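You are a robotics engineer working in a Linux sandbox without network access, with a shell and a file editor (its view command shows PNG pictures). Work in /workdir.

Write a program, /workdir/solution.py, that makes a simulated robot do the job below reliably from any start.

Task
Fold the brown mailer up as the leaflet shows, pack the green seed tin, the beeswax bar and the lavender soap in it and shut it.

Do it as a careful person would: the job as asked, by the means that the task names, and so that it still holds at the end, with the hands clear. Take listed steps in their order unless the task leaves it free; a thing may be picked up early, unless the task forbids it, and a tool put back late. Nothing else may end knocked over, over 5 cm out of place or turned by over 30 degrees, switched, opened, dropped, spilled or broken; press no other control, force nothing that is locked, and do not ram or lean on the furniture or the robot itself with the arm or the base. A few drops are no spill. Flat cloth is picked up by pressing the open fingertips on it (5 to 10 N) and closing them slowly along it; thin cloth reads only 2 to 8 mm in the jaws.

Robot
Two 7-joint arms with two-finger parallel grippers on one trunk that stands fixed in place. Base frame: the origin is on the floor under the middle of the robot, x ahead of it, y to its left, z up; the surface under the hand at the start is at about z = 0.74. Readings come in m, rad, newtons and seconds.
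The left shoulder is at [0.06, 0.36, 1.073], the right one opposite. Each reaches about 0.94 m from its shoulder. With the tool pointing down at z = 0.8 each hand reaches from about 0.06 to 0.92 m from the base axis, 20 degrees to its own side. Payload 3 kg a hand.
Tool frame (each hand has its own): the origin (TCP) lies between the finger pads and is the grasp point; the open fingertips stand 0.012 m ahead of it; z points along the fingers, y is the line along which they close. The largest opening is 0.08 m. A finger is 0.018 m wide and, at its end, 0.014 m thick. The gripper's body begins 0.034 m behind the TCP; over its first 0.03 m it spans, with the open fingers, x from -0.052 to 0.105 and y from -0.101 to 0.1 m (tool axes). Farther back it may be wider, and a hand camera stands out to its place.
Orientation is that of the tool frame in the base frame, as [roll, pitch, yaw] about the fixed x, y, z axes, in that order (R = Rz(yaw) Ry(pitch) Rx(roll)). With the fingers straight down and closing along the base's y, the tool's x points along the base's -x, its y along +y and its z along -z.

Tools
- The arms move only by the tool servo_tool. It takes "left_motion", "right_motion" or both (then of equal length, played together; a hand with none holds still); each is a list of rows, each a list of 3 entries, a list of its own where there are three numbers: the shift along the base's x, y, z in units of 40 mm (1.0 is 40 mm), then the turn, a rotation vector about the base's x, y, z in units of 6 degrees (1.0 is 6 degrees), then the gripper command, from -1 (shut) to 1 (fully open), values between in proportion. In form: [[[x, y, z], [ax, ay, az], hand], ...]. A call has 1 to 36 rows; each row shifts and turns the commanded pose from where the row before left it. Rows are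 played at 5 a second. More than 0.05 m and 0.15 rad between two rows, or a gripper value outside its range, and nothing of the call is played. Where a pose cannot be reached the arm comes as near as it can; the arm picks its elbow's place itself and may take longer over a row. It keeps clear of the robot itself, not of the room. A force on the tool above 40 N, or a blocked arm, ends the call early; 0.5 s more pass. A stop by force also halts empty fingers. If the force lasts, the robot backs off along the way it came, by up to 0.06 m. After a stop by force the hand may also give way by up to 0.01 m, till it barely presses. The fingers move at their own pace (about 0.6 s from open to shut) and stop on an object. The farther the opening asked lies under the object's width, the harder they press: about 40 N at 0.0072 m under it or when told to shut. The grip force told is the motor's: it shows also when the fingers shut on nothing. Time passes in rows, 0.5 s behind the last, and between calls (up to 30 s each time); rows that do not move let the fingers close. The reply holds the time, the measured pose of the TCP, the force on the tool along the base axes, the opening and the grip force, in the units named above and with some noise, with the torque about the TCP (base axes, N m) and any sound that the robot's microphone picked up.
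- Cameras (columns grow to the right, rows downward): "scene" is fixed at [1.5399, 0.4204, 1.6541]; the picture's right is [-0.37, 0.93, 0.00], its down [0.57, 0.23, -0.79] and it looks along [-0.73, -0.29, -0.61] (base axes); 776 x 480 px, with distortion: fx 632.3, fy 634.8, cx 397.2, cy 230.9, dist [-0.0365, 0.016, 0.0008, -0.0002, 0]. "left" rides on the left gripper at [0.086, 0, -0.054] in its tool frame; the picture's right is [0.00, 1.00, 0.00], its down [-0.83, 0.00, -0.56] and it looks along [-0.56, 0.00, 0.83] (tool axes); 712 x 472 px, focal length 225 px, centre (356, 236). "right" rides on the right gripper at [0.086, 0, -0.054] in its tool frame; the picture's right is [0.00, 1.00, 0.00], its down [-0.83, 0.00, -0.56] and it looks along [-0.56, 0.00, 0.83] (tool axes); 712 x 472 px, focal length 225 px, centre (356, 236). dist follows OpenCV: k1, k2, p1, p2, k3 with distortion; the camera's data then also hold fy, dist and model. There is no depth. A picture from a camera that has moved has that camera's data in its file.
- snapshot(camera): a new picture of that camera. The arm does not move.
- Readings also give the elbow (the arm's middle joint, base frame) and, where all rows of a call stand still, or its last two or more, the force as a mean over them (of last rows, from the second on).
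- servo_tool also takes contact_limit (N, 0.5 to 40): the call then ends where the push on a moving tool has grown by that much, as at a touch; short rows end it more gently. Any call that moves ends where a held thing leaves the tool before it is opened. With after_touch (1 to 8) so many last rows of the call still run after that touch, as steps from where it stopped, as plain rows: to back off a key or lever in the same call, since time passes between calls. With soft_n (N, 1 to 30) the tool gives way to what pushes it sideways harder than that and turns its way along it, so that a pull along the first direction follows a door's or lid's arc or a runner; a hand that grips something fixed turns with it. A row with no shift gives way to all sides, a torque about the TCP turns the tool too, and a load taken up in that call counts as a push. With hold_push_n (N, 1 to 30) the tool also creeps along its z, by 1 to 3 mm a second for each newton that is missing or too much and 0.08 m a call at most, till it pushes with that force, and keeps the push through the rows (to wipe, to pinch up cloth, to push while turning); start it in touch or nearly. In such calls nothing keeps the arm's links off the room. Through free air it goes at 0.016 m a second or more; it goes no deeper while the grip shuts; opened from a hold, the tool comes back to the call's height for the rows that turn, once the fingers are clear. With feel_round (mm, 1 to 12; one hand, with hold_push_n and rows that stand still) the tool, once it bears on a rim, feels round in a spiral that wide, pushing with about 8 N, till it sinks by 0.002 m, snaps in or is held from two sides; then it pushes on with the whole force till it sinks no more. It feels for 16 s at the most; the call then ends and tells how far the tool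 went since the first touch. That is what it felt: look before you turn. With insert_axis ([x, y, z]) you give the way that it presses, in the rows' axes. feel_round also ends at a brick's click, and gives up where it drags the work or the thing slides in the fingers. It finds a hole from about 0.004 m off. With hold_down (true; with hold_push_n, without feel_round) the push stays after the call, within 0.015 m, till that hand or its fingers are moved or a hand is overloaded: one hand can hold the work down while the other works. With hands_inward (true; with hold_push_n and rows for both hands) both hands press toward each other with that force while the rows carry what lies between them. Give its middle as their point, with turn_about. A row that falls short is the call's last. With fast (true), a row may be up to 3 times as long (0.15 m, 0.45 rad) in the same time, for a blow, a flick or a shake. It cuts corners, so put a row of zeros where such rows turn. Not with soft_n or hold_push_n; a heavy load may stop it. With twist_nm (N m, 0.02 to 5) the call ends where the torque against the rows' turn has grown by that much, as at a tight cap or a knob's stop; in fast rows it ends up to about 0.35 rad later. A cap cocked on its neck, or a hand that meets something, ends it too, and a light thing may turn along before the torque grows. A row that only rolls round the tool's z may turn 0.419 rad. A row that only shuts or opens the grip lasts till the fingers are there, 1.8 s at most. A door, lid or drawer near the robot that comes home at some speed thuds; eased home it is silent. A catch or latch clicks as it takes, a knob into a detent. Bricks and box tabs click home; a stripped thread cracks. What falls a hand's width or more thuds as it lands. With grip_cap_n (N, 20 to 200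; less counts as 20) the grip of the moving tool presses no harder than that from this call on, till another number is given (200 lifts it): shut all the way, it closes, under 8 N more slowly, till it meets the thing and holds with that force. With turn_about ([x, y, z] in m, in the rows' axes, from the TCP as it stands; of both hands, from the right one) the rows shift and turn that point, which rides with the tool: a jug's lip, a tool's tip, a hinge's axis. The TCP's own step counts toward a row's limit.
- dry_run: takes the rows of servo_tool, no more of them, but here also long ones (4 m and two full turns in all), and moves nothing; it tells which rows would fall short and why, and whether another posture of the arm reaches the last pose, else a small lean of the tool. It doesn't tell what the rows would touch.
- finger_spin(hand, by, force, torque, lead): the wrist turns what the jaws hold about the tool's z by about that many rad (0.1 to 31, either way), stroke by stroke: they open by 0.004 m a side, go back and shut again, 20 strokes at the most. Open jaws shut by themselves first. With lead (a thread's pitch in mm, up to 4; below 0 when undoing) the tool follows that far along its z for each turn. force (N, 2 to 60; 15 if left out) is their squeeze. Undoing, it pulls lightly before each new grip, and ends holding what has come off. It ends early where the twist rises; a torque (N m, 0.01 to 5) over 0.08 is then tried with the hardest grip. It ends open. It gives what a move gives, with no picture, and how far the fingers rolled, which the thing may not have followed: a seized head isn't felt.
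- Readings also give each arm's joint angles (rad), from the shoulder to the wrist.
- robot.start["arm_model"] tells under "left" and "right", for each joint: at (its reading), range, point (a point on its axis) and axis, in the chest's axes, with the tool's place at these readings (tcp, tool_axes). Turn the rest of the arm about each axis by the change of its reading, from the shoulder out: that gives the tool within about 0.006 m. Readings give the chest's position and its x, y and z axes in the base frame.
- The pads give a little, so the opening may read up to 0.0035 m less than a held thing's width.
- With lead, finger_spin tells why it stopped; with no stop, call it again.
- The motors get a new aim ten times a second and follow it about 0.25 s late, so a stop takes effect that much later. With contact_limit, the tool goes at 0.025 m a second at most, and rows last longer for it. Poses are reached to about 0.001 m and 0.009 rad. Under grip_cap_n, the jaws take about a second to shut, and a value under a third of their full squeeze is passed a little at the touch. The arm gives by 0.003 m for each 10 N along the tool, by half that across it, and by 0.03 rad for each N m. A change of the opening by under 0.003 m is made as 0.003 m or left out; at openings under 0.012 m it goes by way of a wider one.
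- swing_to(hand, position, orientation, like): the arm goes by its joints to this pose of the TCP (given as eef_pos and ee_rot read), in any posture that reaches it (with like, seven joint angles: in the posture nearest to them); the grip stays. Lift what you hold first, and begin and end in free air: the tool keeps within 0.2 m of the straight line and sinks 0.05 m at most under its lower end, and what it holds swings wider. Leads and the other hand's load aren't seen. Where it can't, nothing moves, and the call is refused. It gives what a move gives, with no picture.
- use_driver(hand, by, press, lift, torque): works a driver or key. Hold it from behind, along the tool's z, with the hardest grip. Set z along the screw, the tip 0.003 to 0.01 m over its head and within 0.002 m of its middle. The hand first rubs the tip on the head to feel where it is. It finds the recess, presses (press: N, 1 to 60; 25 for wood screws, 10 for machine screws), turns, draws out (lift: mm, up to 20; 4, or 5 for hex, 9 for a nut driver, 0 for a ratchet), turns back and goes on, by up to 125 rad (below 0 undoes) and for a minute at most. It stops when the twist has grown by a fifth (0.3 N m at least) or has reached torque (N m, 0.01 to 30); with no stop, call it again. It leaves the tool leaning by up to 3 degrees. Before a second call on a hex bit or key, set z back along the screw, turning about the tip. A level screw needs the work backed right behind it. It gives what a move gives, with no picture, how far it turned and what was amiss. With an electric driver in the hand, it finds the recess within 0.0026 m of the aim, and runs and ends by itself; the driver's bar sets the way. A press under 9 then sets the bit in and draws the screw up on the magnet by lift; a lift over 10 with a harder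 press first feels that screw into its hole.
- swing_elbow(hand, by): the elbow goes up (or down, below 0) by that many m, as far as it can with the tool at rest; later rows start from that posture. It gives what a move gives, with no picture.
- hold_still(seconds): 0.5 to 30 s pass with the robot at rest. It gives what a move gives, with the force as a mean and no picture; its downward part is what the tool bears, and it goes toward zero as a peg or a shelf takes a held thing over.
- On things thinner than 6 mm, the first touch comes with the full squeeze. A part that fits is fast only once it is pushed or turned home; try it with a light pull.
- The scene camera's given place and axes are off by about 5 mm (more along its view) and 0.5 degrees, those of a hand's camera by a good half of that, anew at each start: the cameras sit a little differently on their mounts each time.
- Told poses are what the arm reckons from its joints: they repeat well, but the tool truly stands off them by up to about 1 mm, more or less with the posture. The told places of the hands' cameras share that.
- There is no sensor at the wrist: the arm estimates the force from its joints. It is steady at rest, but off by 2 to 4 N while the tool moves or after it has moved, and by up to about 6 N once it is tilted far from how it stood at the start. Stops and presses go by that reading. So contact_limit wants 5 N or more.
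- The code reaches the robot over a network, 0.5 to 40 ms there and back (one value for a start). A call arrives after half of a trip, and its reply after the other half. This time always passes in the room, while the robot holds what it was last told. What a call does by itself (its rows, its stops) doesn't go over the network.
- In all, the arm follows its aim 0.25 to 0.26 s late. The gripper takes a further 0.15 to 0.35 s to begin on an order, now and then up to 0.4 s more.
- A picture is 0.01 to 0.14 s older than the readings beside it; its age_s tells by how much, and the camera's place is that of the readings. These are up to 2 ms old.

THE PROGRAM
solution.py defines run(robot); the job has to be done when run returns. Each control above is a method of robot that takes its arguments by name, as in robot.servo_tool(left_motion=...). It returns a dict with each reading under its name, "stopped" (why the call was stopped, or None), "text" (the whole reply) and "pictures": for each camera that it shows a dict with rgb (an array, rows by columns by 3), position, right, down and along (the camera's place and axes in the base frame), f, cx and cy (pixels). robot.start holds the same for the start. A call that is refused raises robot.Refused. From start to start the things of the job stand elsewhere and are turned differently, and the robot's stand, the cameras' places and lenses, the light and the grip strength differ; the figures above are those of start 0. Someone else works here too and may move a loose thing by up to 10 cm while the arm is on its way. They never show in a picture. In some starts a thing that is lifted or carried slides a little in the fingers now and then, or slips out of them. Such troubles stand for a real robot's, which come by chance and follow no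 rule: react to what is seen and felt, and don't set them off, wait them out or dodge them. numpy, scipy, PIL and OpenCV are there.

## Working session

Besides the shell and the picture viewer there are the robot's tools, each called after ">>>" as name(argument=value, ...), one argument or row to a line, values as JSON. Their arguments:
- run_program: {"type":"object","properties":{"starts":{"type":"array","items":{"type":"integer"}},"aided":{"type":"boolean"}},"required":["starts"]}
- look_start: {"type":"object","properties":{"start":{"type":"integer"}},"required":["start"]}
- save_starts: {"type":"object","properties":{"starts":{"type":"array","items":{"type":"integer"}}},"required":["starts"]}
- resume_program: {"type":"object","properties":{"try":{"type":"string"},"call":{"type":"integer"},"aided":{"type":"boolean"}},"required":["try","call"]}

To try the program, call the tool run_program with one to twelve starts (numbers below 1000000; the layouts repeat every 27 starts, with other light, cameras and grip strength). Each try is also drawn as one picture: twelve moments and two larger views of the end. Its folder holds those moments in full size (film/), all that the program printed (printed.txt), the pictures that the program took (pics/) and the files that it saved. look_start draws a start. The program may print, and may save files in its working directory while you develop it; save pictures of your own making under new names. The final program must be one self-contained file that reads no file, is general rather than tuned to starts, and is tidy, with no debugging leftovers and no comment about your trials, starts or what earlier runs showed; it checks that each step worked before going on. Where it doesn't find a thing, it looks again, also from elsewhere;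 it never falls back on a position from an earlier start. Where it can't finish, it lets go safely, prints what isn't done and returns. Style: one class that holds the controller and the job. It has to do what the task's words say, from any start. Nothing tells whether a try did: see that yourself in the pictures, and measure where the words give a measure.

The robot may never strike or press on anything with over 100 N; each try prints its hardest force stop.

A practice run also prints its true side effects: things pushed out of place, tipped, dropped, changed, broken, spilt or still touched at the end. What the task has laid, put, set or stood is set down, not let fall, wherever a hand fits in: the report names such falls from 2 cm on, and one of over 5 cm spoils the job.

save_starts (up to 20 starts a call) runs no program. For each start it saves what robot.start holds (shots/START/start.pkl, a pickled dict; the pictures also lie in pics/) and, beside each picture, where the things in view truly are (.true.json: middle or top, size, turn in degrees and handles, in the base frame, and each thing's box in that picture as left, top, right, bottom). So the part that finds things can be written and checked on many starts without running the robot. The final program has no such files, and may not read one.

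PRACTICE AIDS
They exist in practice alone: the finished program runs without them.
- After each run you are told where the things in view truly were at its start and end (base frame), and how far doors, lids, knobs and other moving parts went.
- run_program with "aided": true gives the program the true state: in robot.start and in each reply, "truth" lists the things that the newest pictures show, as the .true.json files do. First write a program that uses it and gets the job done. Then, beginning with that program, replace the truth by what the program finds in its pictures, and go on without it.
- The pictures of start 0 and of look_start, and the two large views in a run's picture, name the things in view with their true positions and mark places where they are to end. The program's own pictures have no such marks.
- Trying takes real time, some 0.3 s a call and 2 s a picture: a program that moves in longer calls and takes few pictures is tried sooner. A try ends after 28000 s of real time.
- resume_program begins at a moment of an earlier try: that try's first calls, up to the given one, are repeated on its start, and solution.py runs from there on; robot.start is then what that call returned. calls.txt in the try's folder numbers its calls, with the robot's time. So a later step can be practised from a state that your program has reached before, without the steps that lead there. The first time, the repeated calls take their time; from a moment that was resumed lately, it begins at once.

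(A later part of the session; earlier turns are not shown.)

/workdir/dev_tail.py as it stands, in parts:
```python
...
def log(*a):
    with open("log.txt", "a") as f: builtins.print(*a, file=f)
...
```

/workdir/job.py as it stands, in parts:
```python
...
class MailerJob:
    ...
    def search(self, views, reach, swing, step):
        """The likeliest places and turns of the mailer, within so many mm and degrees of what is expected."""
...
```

>>> resume_program(
  try="080_start116",
  call=414,
  aided=true,
)

```text
start 116: the program ran to its end; ended at 767 s after 36 calls; force stops 2, the hardest at 70 N; side effects: none; picture: runs/082_start116/film.png
truly, at the start (base frame, m): brown mailer middle [0.523, 0.143, 0.741], turned -135.0 degrees; green seed tin middle [0.846, 0.244, 0.748], turned 173.0 degrees; brown mailer inside top [0.526, 0.14, 0.743], turned -135.0 degrees; beeswax bar middle [0.805, 0.146, 0.748], turned -177.0 degrees; lavender soap middle [0.285, 0.121, 0.749], turned 9.0 degrees; brown mailer right back ear middle [0.499, 0.008, 0.741], turned to 0.0 degrees (shut 90.0, open 0.0); brown mailer right lid wing middle [0.562, -0.043, 0.741], turned to 0.0 degrees (shut 90.0, open 0.0); brown mailer right wall top middle [0.413, 0.034, 0.741], turned to -0.0 degrees (shut 90.0, open 0.0); brown mailer right inner wall middle [0.391, 0.012, 0.741], turned to -0.0 degrees (shut 90.0, open 0.0); brown mailer right outer wall middle [0.436, 0.057, 0.741], turned to -0.0 degrees (shut 90.0, open 0.0); brown mailer back wall middle [0.58, 0.086, 0.741], turned to -0.0 degrees (shut 90.0, open 0.0); mailer leaflet middle [0.65, -0.26, 0.873], turned 178.0 degrees; brown mailer lid middle [0.635, 0.03, 0.741], turned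 to -0.0 degrees (shut 90.0, open 0.0); brown mailer right front ear middle [0.388, 0.12, 0.741], turned to -0.0 degrees (shut 90.0, open 0.0); brown mailer tuck flap middle [0.688, -0.024, 0.741], turned to -0.0 degrees (shut 90.0, open 0.0); brown mailer left front ear middle [0.547, 0.278, 0.741], turned to -0.0 degrees (shut 90.0, open 0.0)
truly, at the end (base frame, m): brown mailer middle [0.402, 0.12, 0.742], turned -18.0 degrees; green seed tin middle [0.34, -0.047, 0.748], turned 142.0 degrees; brown mailer inside top [0.403, 0.123, 0.743], turned -18.0 degrees; beeswax bar middle [0.288, 0.02, 0.748], turned 171.0 degrees; lavender soap middle [0.211, 0.096, 0.749], turned 13.0 degrees; brown mailer tuck flap middle [0.475, 0.343, 0.742], turned to 0.9 degrees (shut 90.0, open 0.0); brown mailer lid middle [0.452, 0.271, 0.742], turned to -0.0 degrees (shut 90.0, open 0.0); brown mailer left lid wing middle [0.354, 0.303, 0.742], turned to 0.1 degrees (shut 90.0, open 0.0); brown mailer right front ear middle [0.484, 0.01, 0.747], turned to -0.6 degrees (shut 90.0, open 0.0); brown mailer back wall middle [0.427, 0.196, 0.742], turned to 0.0 degrees (shut 90.0, open 0.0); brown mailer front wall middle [0.377, 0.044, 0.748], turned to 12.4 degrees (shut 90.0, open 0.0); brown mailer right lid wing middle [0.55, 0.239, 0.742], turned to 0.0 degrees (shut 90.0, open 0.0); brown mailer left back ear middle [0.32, 0.23, 0.742], turned to 0.0 degrees (shut 90.0, open 0.0); mailer leaflet middle [0.65, -0.26, 0.873], turned 178.0 degrees; brown mailer right outer wall middle [0.518, 0.081, 0.742], turned to 0.0 degrees (shut 90.0, open 0.0); brown mailer right back ear middle [0.533, 0.16, 0.742], turned to 0.0 degrees (shut 90.0, open 0.0)
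truly, parts that move: brown mailer right back ear turns from 90 (shut) to 0 (open) degrees: 0 at the start, 0 to 0.1 on the way, 0 at the end; brown mailer right lid wing turns from 90 (shut) to 0 (open) degrees: 0 at the start, 0 to 0 on the way, 0 at the end; brown mailer right wall top turns from 90 (shut) to 0 (open) degrees: -0 at the start, -0.1 to -0 on the way, -0 at the end; brown mailer right inner wall turns from 90 (shut) to 0 (open) degrees: -0 at the start, -0.1 to -0 on the way, -0 at the end; brown mailer right outer wall turns from 90 (shut) to 0 (open) degrees: -0 at the start, -0 to 1.5 on the way, 0 at the end; brown mailer back wall turns from 90 (shut) to 0 (open) degrees: -0 at the start, -0.9 to 3.4 on the way, 0 at the end; brown mailer lid turns from 90 (shut) to 0 (open) degrees: -0 at the start, -0.8 to 0.5 on the way, -0 at the end; brown mailer right front ear turns from 90 (shut) to 0 (open) degrees: -0 at the start, -0.9 to 1.3 on the way, -0.6 at the end
locking the right wall: the jaws missed the card
Not done: locking the right wall, folding the right wing, folding the left wing, folding the tuck flap, packing the green seed tin, packing the beeswax bar, packing the lavender soap, shutting the lid
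```

```bash
cd /workdir && d=$(ls -d runs/082*); echo $d; cut -c1-230 $d/log.txt
```

```text
runs/082_start116
  3 LOOK look:924 1s [-107, -110, -103, 222, 5] moved [-32.1  -0.8  43.7]  ERR [-32.1  -0.8  43.7] 
== step 9 locking the right wall at call 405
  4 724s travel:525<park:560<make_way:551 l [-75.3 194.3 314.6] e F[ 0.4 -0.5 -0.4] g0.0 fw=12 lwt=90 liw=89 x=536 y=174 yaw=-4 tinX=340 tinY=-47 barX=291 barY=29 soapX=285 soapY=121 leafletX=650 leafletY=-260 
  5 726s travel:525<pin:1439<drag:1303 r [-0.6 -7.7 90.7] e F[ 0.1 -0.8 -0.4] g0.0 lwt=-0 
  8 LOOK look:924<pin:1440<drag:1303 1s [217, 217, -8] moved [-0.5 -0.3  0.1]  ERR [-1.  -0.7 -0.3] low=89 lwt=91
  9 729s pin:1441<drag:1303<settle:1295 r [ 0.3 -8.2 11.2] e[ 0.3 -0.2  0.2] F[ 0.1 -2.1 -1.1] g0.0  
  10 730s press:462<pin:1442<drag:1303 r [ 0.4 -7.8  2.5] e[0.4 0.2 0.5] F[ 0.1 -1.1  0.1] g0.0  
  11 731s press:462<pin:1442<drag:1303 r [ 0.5 -7.6  2.4] e[0.5 0.4 3.4] F[-1.6 -2.9  5. ] g0.0  
  12 737s drag:1304<settle:1295<roll_side:1625 r [-160.6  -83.1    2.9] e[1.8 2.  3.9] F[4.7 1.5 4.3] g0.0 liw=0 x=402 y=120 yaw=-18 barX=288 barY=20 soapX=212 soapY=96 
  13 740s lift_off:469<drag:1306<settle:1295 r [-11.6 -12.9 110.8] e[0.4 0.8 0.8] F[-0.3 -0.6 -1.9] g0.0  
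  14 742s travel:525<park:560<review:933 r [  75.9 -195.5  314.2] e F[-0.3 -1.4 -1.3] g0.0  
  15 743s travel:525<park:560<review:933 l [ 45.7 203.5 315.2] e F[ 1.6  0.4 -1.1] g0.0  
  18 LOOK review:935<settle:1296<roll_side:1625 1s [-53, 217, 217, 217, -43] moved [ 21.9   5.6 -13.7]  ERR [-0.9 -0.8 -0.1] low=90 lwt=90 liw=89
  19 749s travel:525<take_hold:1266<roll_side:1626 l [-73.3 -68.6 102.1] e F[-0.4 -1.2 -0.6] g0.0  
  20 750s travel:532<take_hold:1266<roll_side:1626 l [-72.5 -68.2 103.2] e[ 0.6 -0.3  0.6] F[-0.8 -1.7 -0.4] g36.0  
  23 LOOK look:924<take_hold:1267<roll_side:1626 1s [215, 215] moved [ 0.2  0.4 -0.1]  ERR [-0.7 -0.4 -0.2] low=89 lwt=90 liw=89
  24 752s take_hold:1268<roll_side:1626<tried:1850 l [-72.8 -67.6  68.1] e[0.3 0.4 0.5] F[-1.5 -1.3  0.5] g36.0  
  25 754s take_hold:1269<roll_side:1626<tried:1850 l [-55.6 -60.2  38.2] e[0.4 0.4 0.2] F[-0.6 -1.6 -1.4] g36.0  
  26 755s grip:450<take_hold:1271<roll_side:1626 l [-55.7 -60.3  38.3] e[0.3 0.4 0.3] F[-0.2 -1.7 -1.4] g0.0  
TROUBLE RuntimeError('the jaws missed the card') take_hold:1273<roll_side:1626
-- locking the right wall: fw=12 x=402 y=120 yaw=-18 tinX=340 tinY=-47 barX=288 barY=20 soapX=211 soapY=96 leafletX=650 leafletY=-260 est [401.3 119.4 -18.2  10.8   0.4  -0.6   1.4   0.3   0.2   0.3   0.1  -0.6   0.1   0.5   0.   
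  27 756s recover:1830<recover:1977<tried:1850 l [-55.7 -60.3  38.3] e[0. 0. 0.] F[-0.2 -1.7 -1.4] g0.0 | r [ 101.2 -183.9  314.4] e[0.  0.  0.1] F[-0.6 -0.4  0.7] g0.0  
  28 757s wait:453<recover:1831<recover:1977 l [-55.7 -60.3  38.3] e[0. 0. 0.] F[-0.2 -1.7 -1.4] g0.0 | r [ 101.2 -183.9  314.4] e[0.  0.  0.1] F[-0.7 -0.5  0.8] g0.0  
  29 758s grip:450<let_go:476<recover:1838 l [-55.7 -60.3  38.3] e[0. 0. 0.] F[-0.3 -1.8 -1.4] g0.0  
  30 760s let_go:477<recover:1838<recover:1977 l [-94.5 -76.6 106.5] e[0.3 0.3 0.4] F[-1.  -1.  -2.3] g0.0  
  31 761s grip:450<let_go:478<recover:1838 l [-94.4 -76.5 106.4] e[0.4 0.4 0.3] F[-0.8 -1.1 -2.5] g0.0  
  32 763s rise:447<recover:1842<recover:1977 l [-94.5 -76.6 236.3] e[0.3 0.3 0.2] F[ 0.  -0.7  0.1] g0.0  
  33 767s travel:525<park:560<review:933 l [-26.  201.7 314.4] e F[ 0.3 -1.2 -3.1] g0.0  
  36 LOOK review:935<recover:1843<recover:1977 2s [223, 178] moved [-0.3 -0.2  0. ]  ERR [-1.  -0.6 -0.1] low=89 lwt=90 liw=89
== FAILED locking the right wall tries 2 real 43s
```

```bash
cd /workdir && ls runs/080_start116/pics | grep png | tail -48 | tr '\n' ' '; cat > /tmp/m2.py <<'EOF'
import sys,os
from PIL import Image, ImageDraw
d="runs/080_start116/pics"
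fs=sorted((int(f.split('_')[0]),f) for f in os.listdir(d) if f.endswith('.png') and 'scene' not in f)
sel=[f for n,f in fs][-26:-18]
M=Image.new("RGB",(712*2,472*4))
for i,f in enumerate(sel):
    im=Image.open(f"{d}/{f}").convert("RGB"); ImageDraw.Draw(im).text((4,4),f,fill=(255,255,0)); M.paste(im,(i%2*712,i//2*472))
M.save("/tmp/f116.png")
EOF
python3 /tmp/m2.py
```

```text
339_scene.png 340_left.png 341_right.png 357_scene.png 358_left.png 359_right.png 395_scene.png 396_left.png 397_right.png 400_scene.png 401_left.png 402_right.png 407_scene.png 408_left.png 409_right.png 446_scene.png 447_left.png 448_right.png 451_scene.png 452_left.png 453_right.png 490_scene.png 491_left.png 492_right.png 495_scene.png 496_left.png 497_right.png 534_scene.png 535_left.png 536_right.png 539_scene.png 540_left.png 541_right.png 578_scene.png 579_left.png 580_right.png 583_scene.png 584_left.png 585_right.png 622_scene.png 623_left.png 624_right.png 627_scene.png 628_left.png 629_right.png 666_scene.png 667_left.png 668_right.png 
```

View /tmp/f116.png

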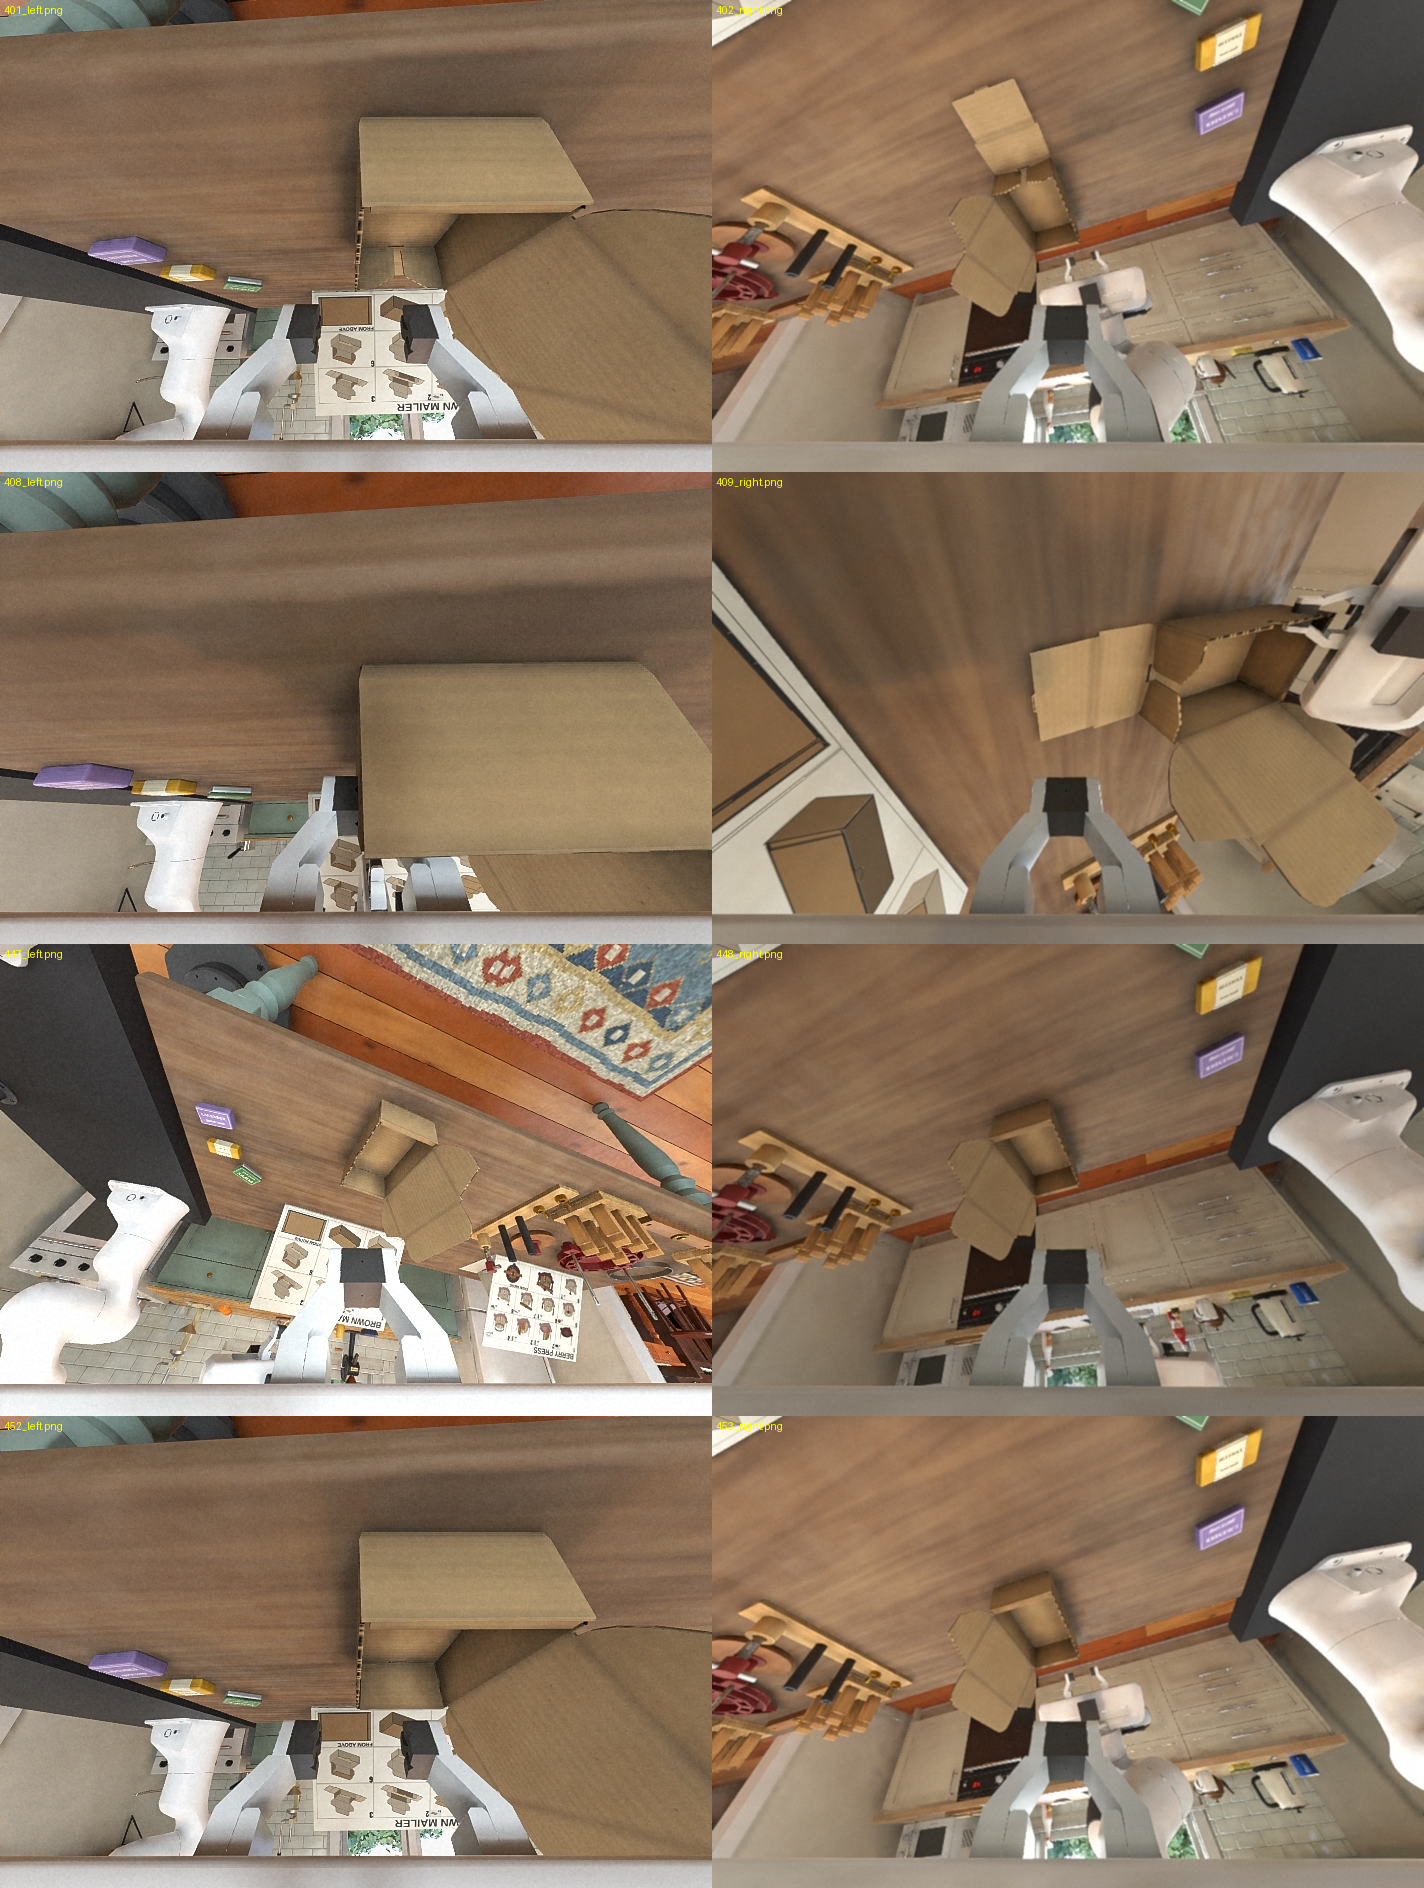

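```bash
cd /workdir && cat > /tmp/lock.py <<'EOF'
import glob,re,sys
for f in sorted(sum([glob.glob(f"runs/{p}_*/log.txt") for p in sys.argv[1:]],[])):
    L=open(f).read().split("\n"); cur={}; out=[]
    for i,l in enumerate(L):
        for k,v in re.findall(r" ([lr](?:wt|iw|ow)|bw|fw)=(-?\d+)",l.split("ERR")[0]) if "LOOK" not in l else []: cur[k]=int(v)
        m=re.search(r"roll_side:\d+\S* ([lr]) \[(.*?)\] e\[(.*?)\] F\[(.*?)\] g([\d.]+)",l)
        if m and 'travel' not in l and 'take_hold' not in l and 'let_go' not in l:
            h=m[1]; p=[float(x) for x in m[2].split()]; F=[float(x) for x in m[4].split()]
            out.append((h,float(m[5]),p,F,cur.get(h+"ow"),cur.get(h+"wt"),cur.get(h+"iw"),"click" in l,"grip" in l))
    for i,o in enumerate(out):
        if o[8] and 8<o[1]<11 and o[2][2]<25:
            seq=out[i-1:i+3]; rest=[x for x in out[i+3:i+10] if x[0]==o[0] and x[2][2]<64 and x[1]<1]
            print(f.split('/')[1],o[0]," | ".join(f"g{x[1]} {x[5]}/{x[6]} Fx{x[3][0]*(1 if o[0]=='r' else -1):.0f} Fz{x[3][2]:.0f}{' CLICK' if x[7] else ''}" for x in seq),"||"," ".join(f"{x[5]}/{x[6]} Fz{x[3][2]:.0f}{' CLICK' if x[7] else ''}" for x in rest))
EOF
python3 /tmp/lock.py 07[2-7] 081 > /tmp/lock.txt; wc -l /tmp/lock.txt; echo; echo "no click in push:"; awk -F'\\|\\|' '$1 !~ /CLICK/' /tmp/lock.txt; echo; head -16 /tmp/lock.txt
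```

```text
93 /tmp/lock.txt

no click in push:
073_start6 r g16.0 75/97 Fx-4 Fz0 | g9.1 71/109 Fx-2 Fz0 | g9.1 71/109 Fx3 Fz22 | g24.3 77/102 Fx1 Fz0 || 90/89 Fz13 CLICK
074_start0 l g15.8 76/95 Fx-4 Fz1 | g9.2 71/109 Fx-2 Fz1 | g9.2 74/106 Fx1 Fz27 | g24.4 78/102 Fx1 Fz1 || 93/86 Fz18 CLICK
074_start0 r g14.8 70/105 Fx-1 Fz2 | g9.2 73/108 Fx0 Fz2 | g0.0 70/108 Fx1 Fz1 | g54.0 70/108 Fx1 Fz1 || 
074_start0 r g15.1 70/106 Fx0 Fz0 | g9.2 70/110 Fx-1 Fz1 | g9.2 70/110 Fx2 Fz22 | g24.2 70/110 Fx0 Fz1 || 70/110 Fz18 70/110 Fz24 70/110 Fz30
074_start10 l g22.7 96/66 Fx-7 Fz-1 | g9.3 70/110 Fx-0 Fz-0 | g15.4 70/105 Fx-2 Fz-1 | g9.3 70/109 Fx-2 Fz-0 || 91/88 Fz15
074_start12 l g21.3 91/73 Fx-3 Fz2 | g9.1 70/110 Fx2 Fz4 | g15.6 72/103 Fx-1 Fz1 | g9.1 72/110 Fx-1 Fz4 || 90/89 Fz17
074_start3 l g16.0 76/95 Fx-3 Fz0 | g9.2 71/109 Fx-1 Fz0 | g9.2 74/106 Fx1 Fz24 | g24.4 78/102 Fx-0 Fz1 || 92/87 Fz16 CLICK
074_start4 l g13.9 73/100 Fx-4 Fz1 | g9.3 71/109 Fx-4 Fz2 | g9.3 71/109 Fx2 Fz26 | g24.4 77/102 Fx-1 Fz1 || 89/90 Fz13 CLICK
074_start4 r g15.4 70/109 Fx1 Fz-1 | g9.3 71/109 Fx1 Fz-1 | g9.3 71/109 Fx4 Fz21 | g24.4 76/103 Fx2 Fz-1 || 91/88 Fz12 CLICK
075_start10 r g15.4 70/108 Fx0 Fz0 | g9.3 70/108 Fx1 Fz1 | g9.3 72/108 Fx8 Fz20 | g24.3 77/102 Fx2 Fz1 || 91/88 Fz13 CLICK
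075_start28 r g15.4 70/109 Fx0 Fz2 | g9.1 70/109 Fx-2 Fz2 | g9.5 73/109 Fx2 Fz24 | g24.1 77/102 Fx-1 Fz1 || 91/88 Fz16 CLICK
075_start43 l g15.5 70/105 Fx-4 Fz2 | g9.3 71/109 Fx-4 Fz0 | g9.3 71/109 Fx-3 Fz26 | g24.2 76/103 Fx-1 Fz-1 || 90/89 Fz16 CLICK
075_start45 r g13.7 72/103 Fx-3 Fz3 | g9.1 72/108 Fx-1 Fz3 | g9.1 72/108 Fx4 Fz26 | g24.3 77/102 Fx0 Fz3 || 93/87 Fz18 CLICK
076_start36 l g22.3 83/84 Fx-3 Fz-1 | g9.3 70/110 Fx0 Fz-2 | g15.3 70/110 Fx-0 Fz-0 | g9.2 70/110 Fx-3 Fz-0 || 90/89 Fz13
076_start53 l g15.5 75/97 Fx-5 Fz1 | g9.4 71/109 Fx-2 Fz2 | g9.4 73/107 Fx-1 Fz24 | g24.5 76/103 Fx-0 Fz-1 || 92/87 Fz18 CLICK
077_start56 r g15.9 76/94 Fx-7 Fz1 | g9.2 72/108 Fx-3 Fz2 | g9.5 75/105 Fx2 Fz23 | g24.3 78/101 Fx1 Fz2 || 89/90 Fz13 CLICK
077_start62 r g15.1 70/106 Fx-2 Fz-1 | g9.3 70/109 Fx-1 Fz-0 | g9.3 70/109 Fx4 Fz20 | g24.3 70/109 Fx-1 Fz-1 || 70/109 Fz15 70/109 Fz21 70/109 Fz26
077_start62 r g14.9 70/107 Fx-1 Fz1 | g9.3 70/110 Fx-2 Fz-1 | g9.3 72/108 Fx4 Fz20 | g24.3 76/104 Fx0 Fz-0 || 88/91 Fz10 CLICK
077_start66 l g15.0 72/102 Fx-3 Fz0 | g9.3 72/109 Fx-3 Fz0 | g9.3 76/105 Fx-2 Fz22 | g24.3 76/102 Fx-2 Fz0 || 91/88 Fz14 CLICK
077_start66 r g16.0 75/96 Fx-2 Fz2 | g9.3 72/109 Fx-1 Fz3 | g9.3 73/107 Fx5 Fz23 | g24.3 77/102 Fx2 Fz2 || 88/91 Fz10 CLICK
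081_start116 r g15.9 76/94 Fx-4 Fz-0 | g9.3 71/109 Fx-2 Fz2 | g9.3 71/109 Fx5 Fz22 | g24.1 78/101 Fx1 Fz0 || 90/89 Fz13 CLICK

073_start11 l g16.4 79/92 Fx-4 Fz2 | g9.2 71/109 Fx-1 Fz2 | g9.5 84/96 Fx-2 Fz22 CLICK | g24.6 84/96 Fx1 Fz1 || 90/90 Fz13
073_start6 l g13.7 74/101 Fx-5 Fz3 | g9.1 71/109 Fx-2 Fz2 | g9.5 84/96 Fx-0 Fz23 CLICK | g24.3 84/96 Fx-0 Fz-0 || 93/86 Fz18
073_start6 r g16.0 75/97 Fx-4 Fz0 | g9.1 71/109 Fx-2 Fz0 | g9.1 71/109 Fx3 Fz22 | g24.3 77/102 Fx1 Fz0 || 90/89 Fz13 CLICK
074_start0 l g15.8 76/95 Fx-4 Fz1 | g9.2 71/109 Fx-2 Fz1 | g9.2 74/106 Fx1 Fz27 | g24.4 78/102 Fx1 Fz1 || 93/86 Fz18 CLICK
074_start0 r g14.8 70/105 Fx-1 Fz2 | g9.2 73/108 Fx0 Fz2 | g0.0 70/108 Fx1 Fz1 | g54.0 70/108 Fx1 Fz1 || 
074_start0 r g15.1 70/106 Fx0 Fz0 | g9.2 70/110 Fx-1 Fz1 | g9.2 70/110 Fx2 Fz22 | g24.2 70/110 Fx0 Fz1 || 70/110 Fz18 70/110 Fz24 70/110 Fz30
074_start0 r g15.1 70/107 Fx-1 Fz1 | g9.2 70/110 Fx0 Fz1 | g9.4 79/102 Fx6 Fz22 | g24.4 79/100 Fx0 Fz1 CLICK || 91/89 Fz12
074_start10 l g22.7 96/66 Fx-7 Fz-1 | g9.3 70/110 Fx-0 Fz-0 | g15.4 70/105 Fx-2 Fz-1 | g9.3 70/109 Fx-2 Fz-0 || 91/88 Fz15
074_start10 l g15.4 70/105 Fx-2 Fz-1 | g9.3 70/109 Fx-2 Fz-0 | g9.6 83/98 Fx-2 Fz22 CLICK | g24.6 83/98 Fx-1 Fz-1 || 91/88 Fz15
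074_start10 r g15.7 76/95 Fx-3 Fz3 | g9.3 71/109 Fx-0 Fz2 | g9.3 80/100 Fx6 Fz22 CLICK | g24.3 80/98 Fx1 Fz0 || 91/88 Fz14
074_start12 l g21.3 91/73 Fx-3 Fz2 | g9.1 70/110 Fx2 Fz4 | g15.6 72/103 Fx-1 Fz1 | g9.1 72/110 Fx-1 Fz4 || 90/89 Fz17
074_start12 l g15.6 72/103 Fx-1 Fz1 | g9.1 72/110 Fx-1 Fz4 | g9.5 82/99 Fx1 Fz24 CLICK | g24.3 82/99 Fx2 Fz1 || 90/89 Fz17
074_start12 r g15.2 80/100 Fx-0 Fz0 | g9.5 82/100 Fx-0 Fz0 CLICK | g9.5 82/100 Fx4 Fz23 | g24.3 82/97 Fx-1 Fz0 || 92/87 Fz15
074_start15 l g16.1 77/93 Fx-8 Fz0 | g9.5 72/108 Fx-5 Fz1 | g9.5 86/94 Fx-6 Fz23 CLICK | g24.5 86/94 Fx-1 Fz-0 || 92/87 Fz16
074_start15 r g16.4 78/92 Fx-6 Fz3 | g9.5 72/108 Fx-2 Fz3 | g9.5 81/99 Fx4 Fz23 CLICK | g24.5 81/97 Fx0 Fz1 || 91/88 Fz16
074_start25 l g15.4 70/106 Fx-2 Fz-0 | g9.4 70/109 Fx-3 Fz1 | g9.4 82/99 Fx-3 Fz23 CLICK | g24.4 82/99 Fx-1 Fz-1 || 93/86 Fz16
```

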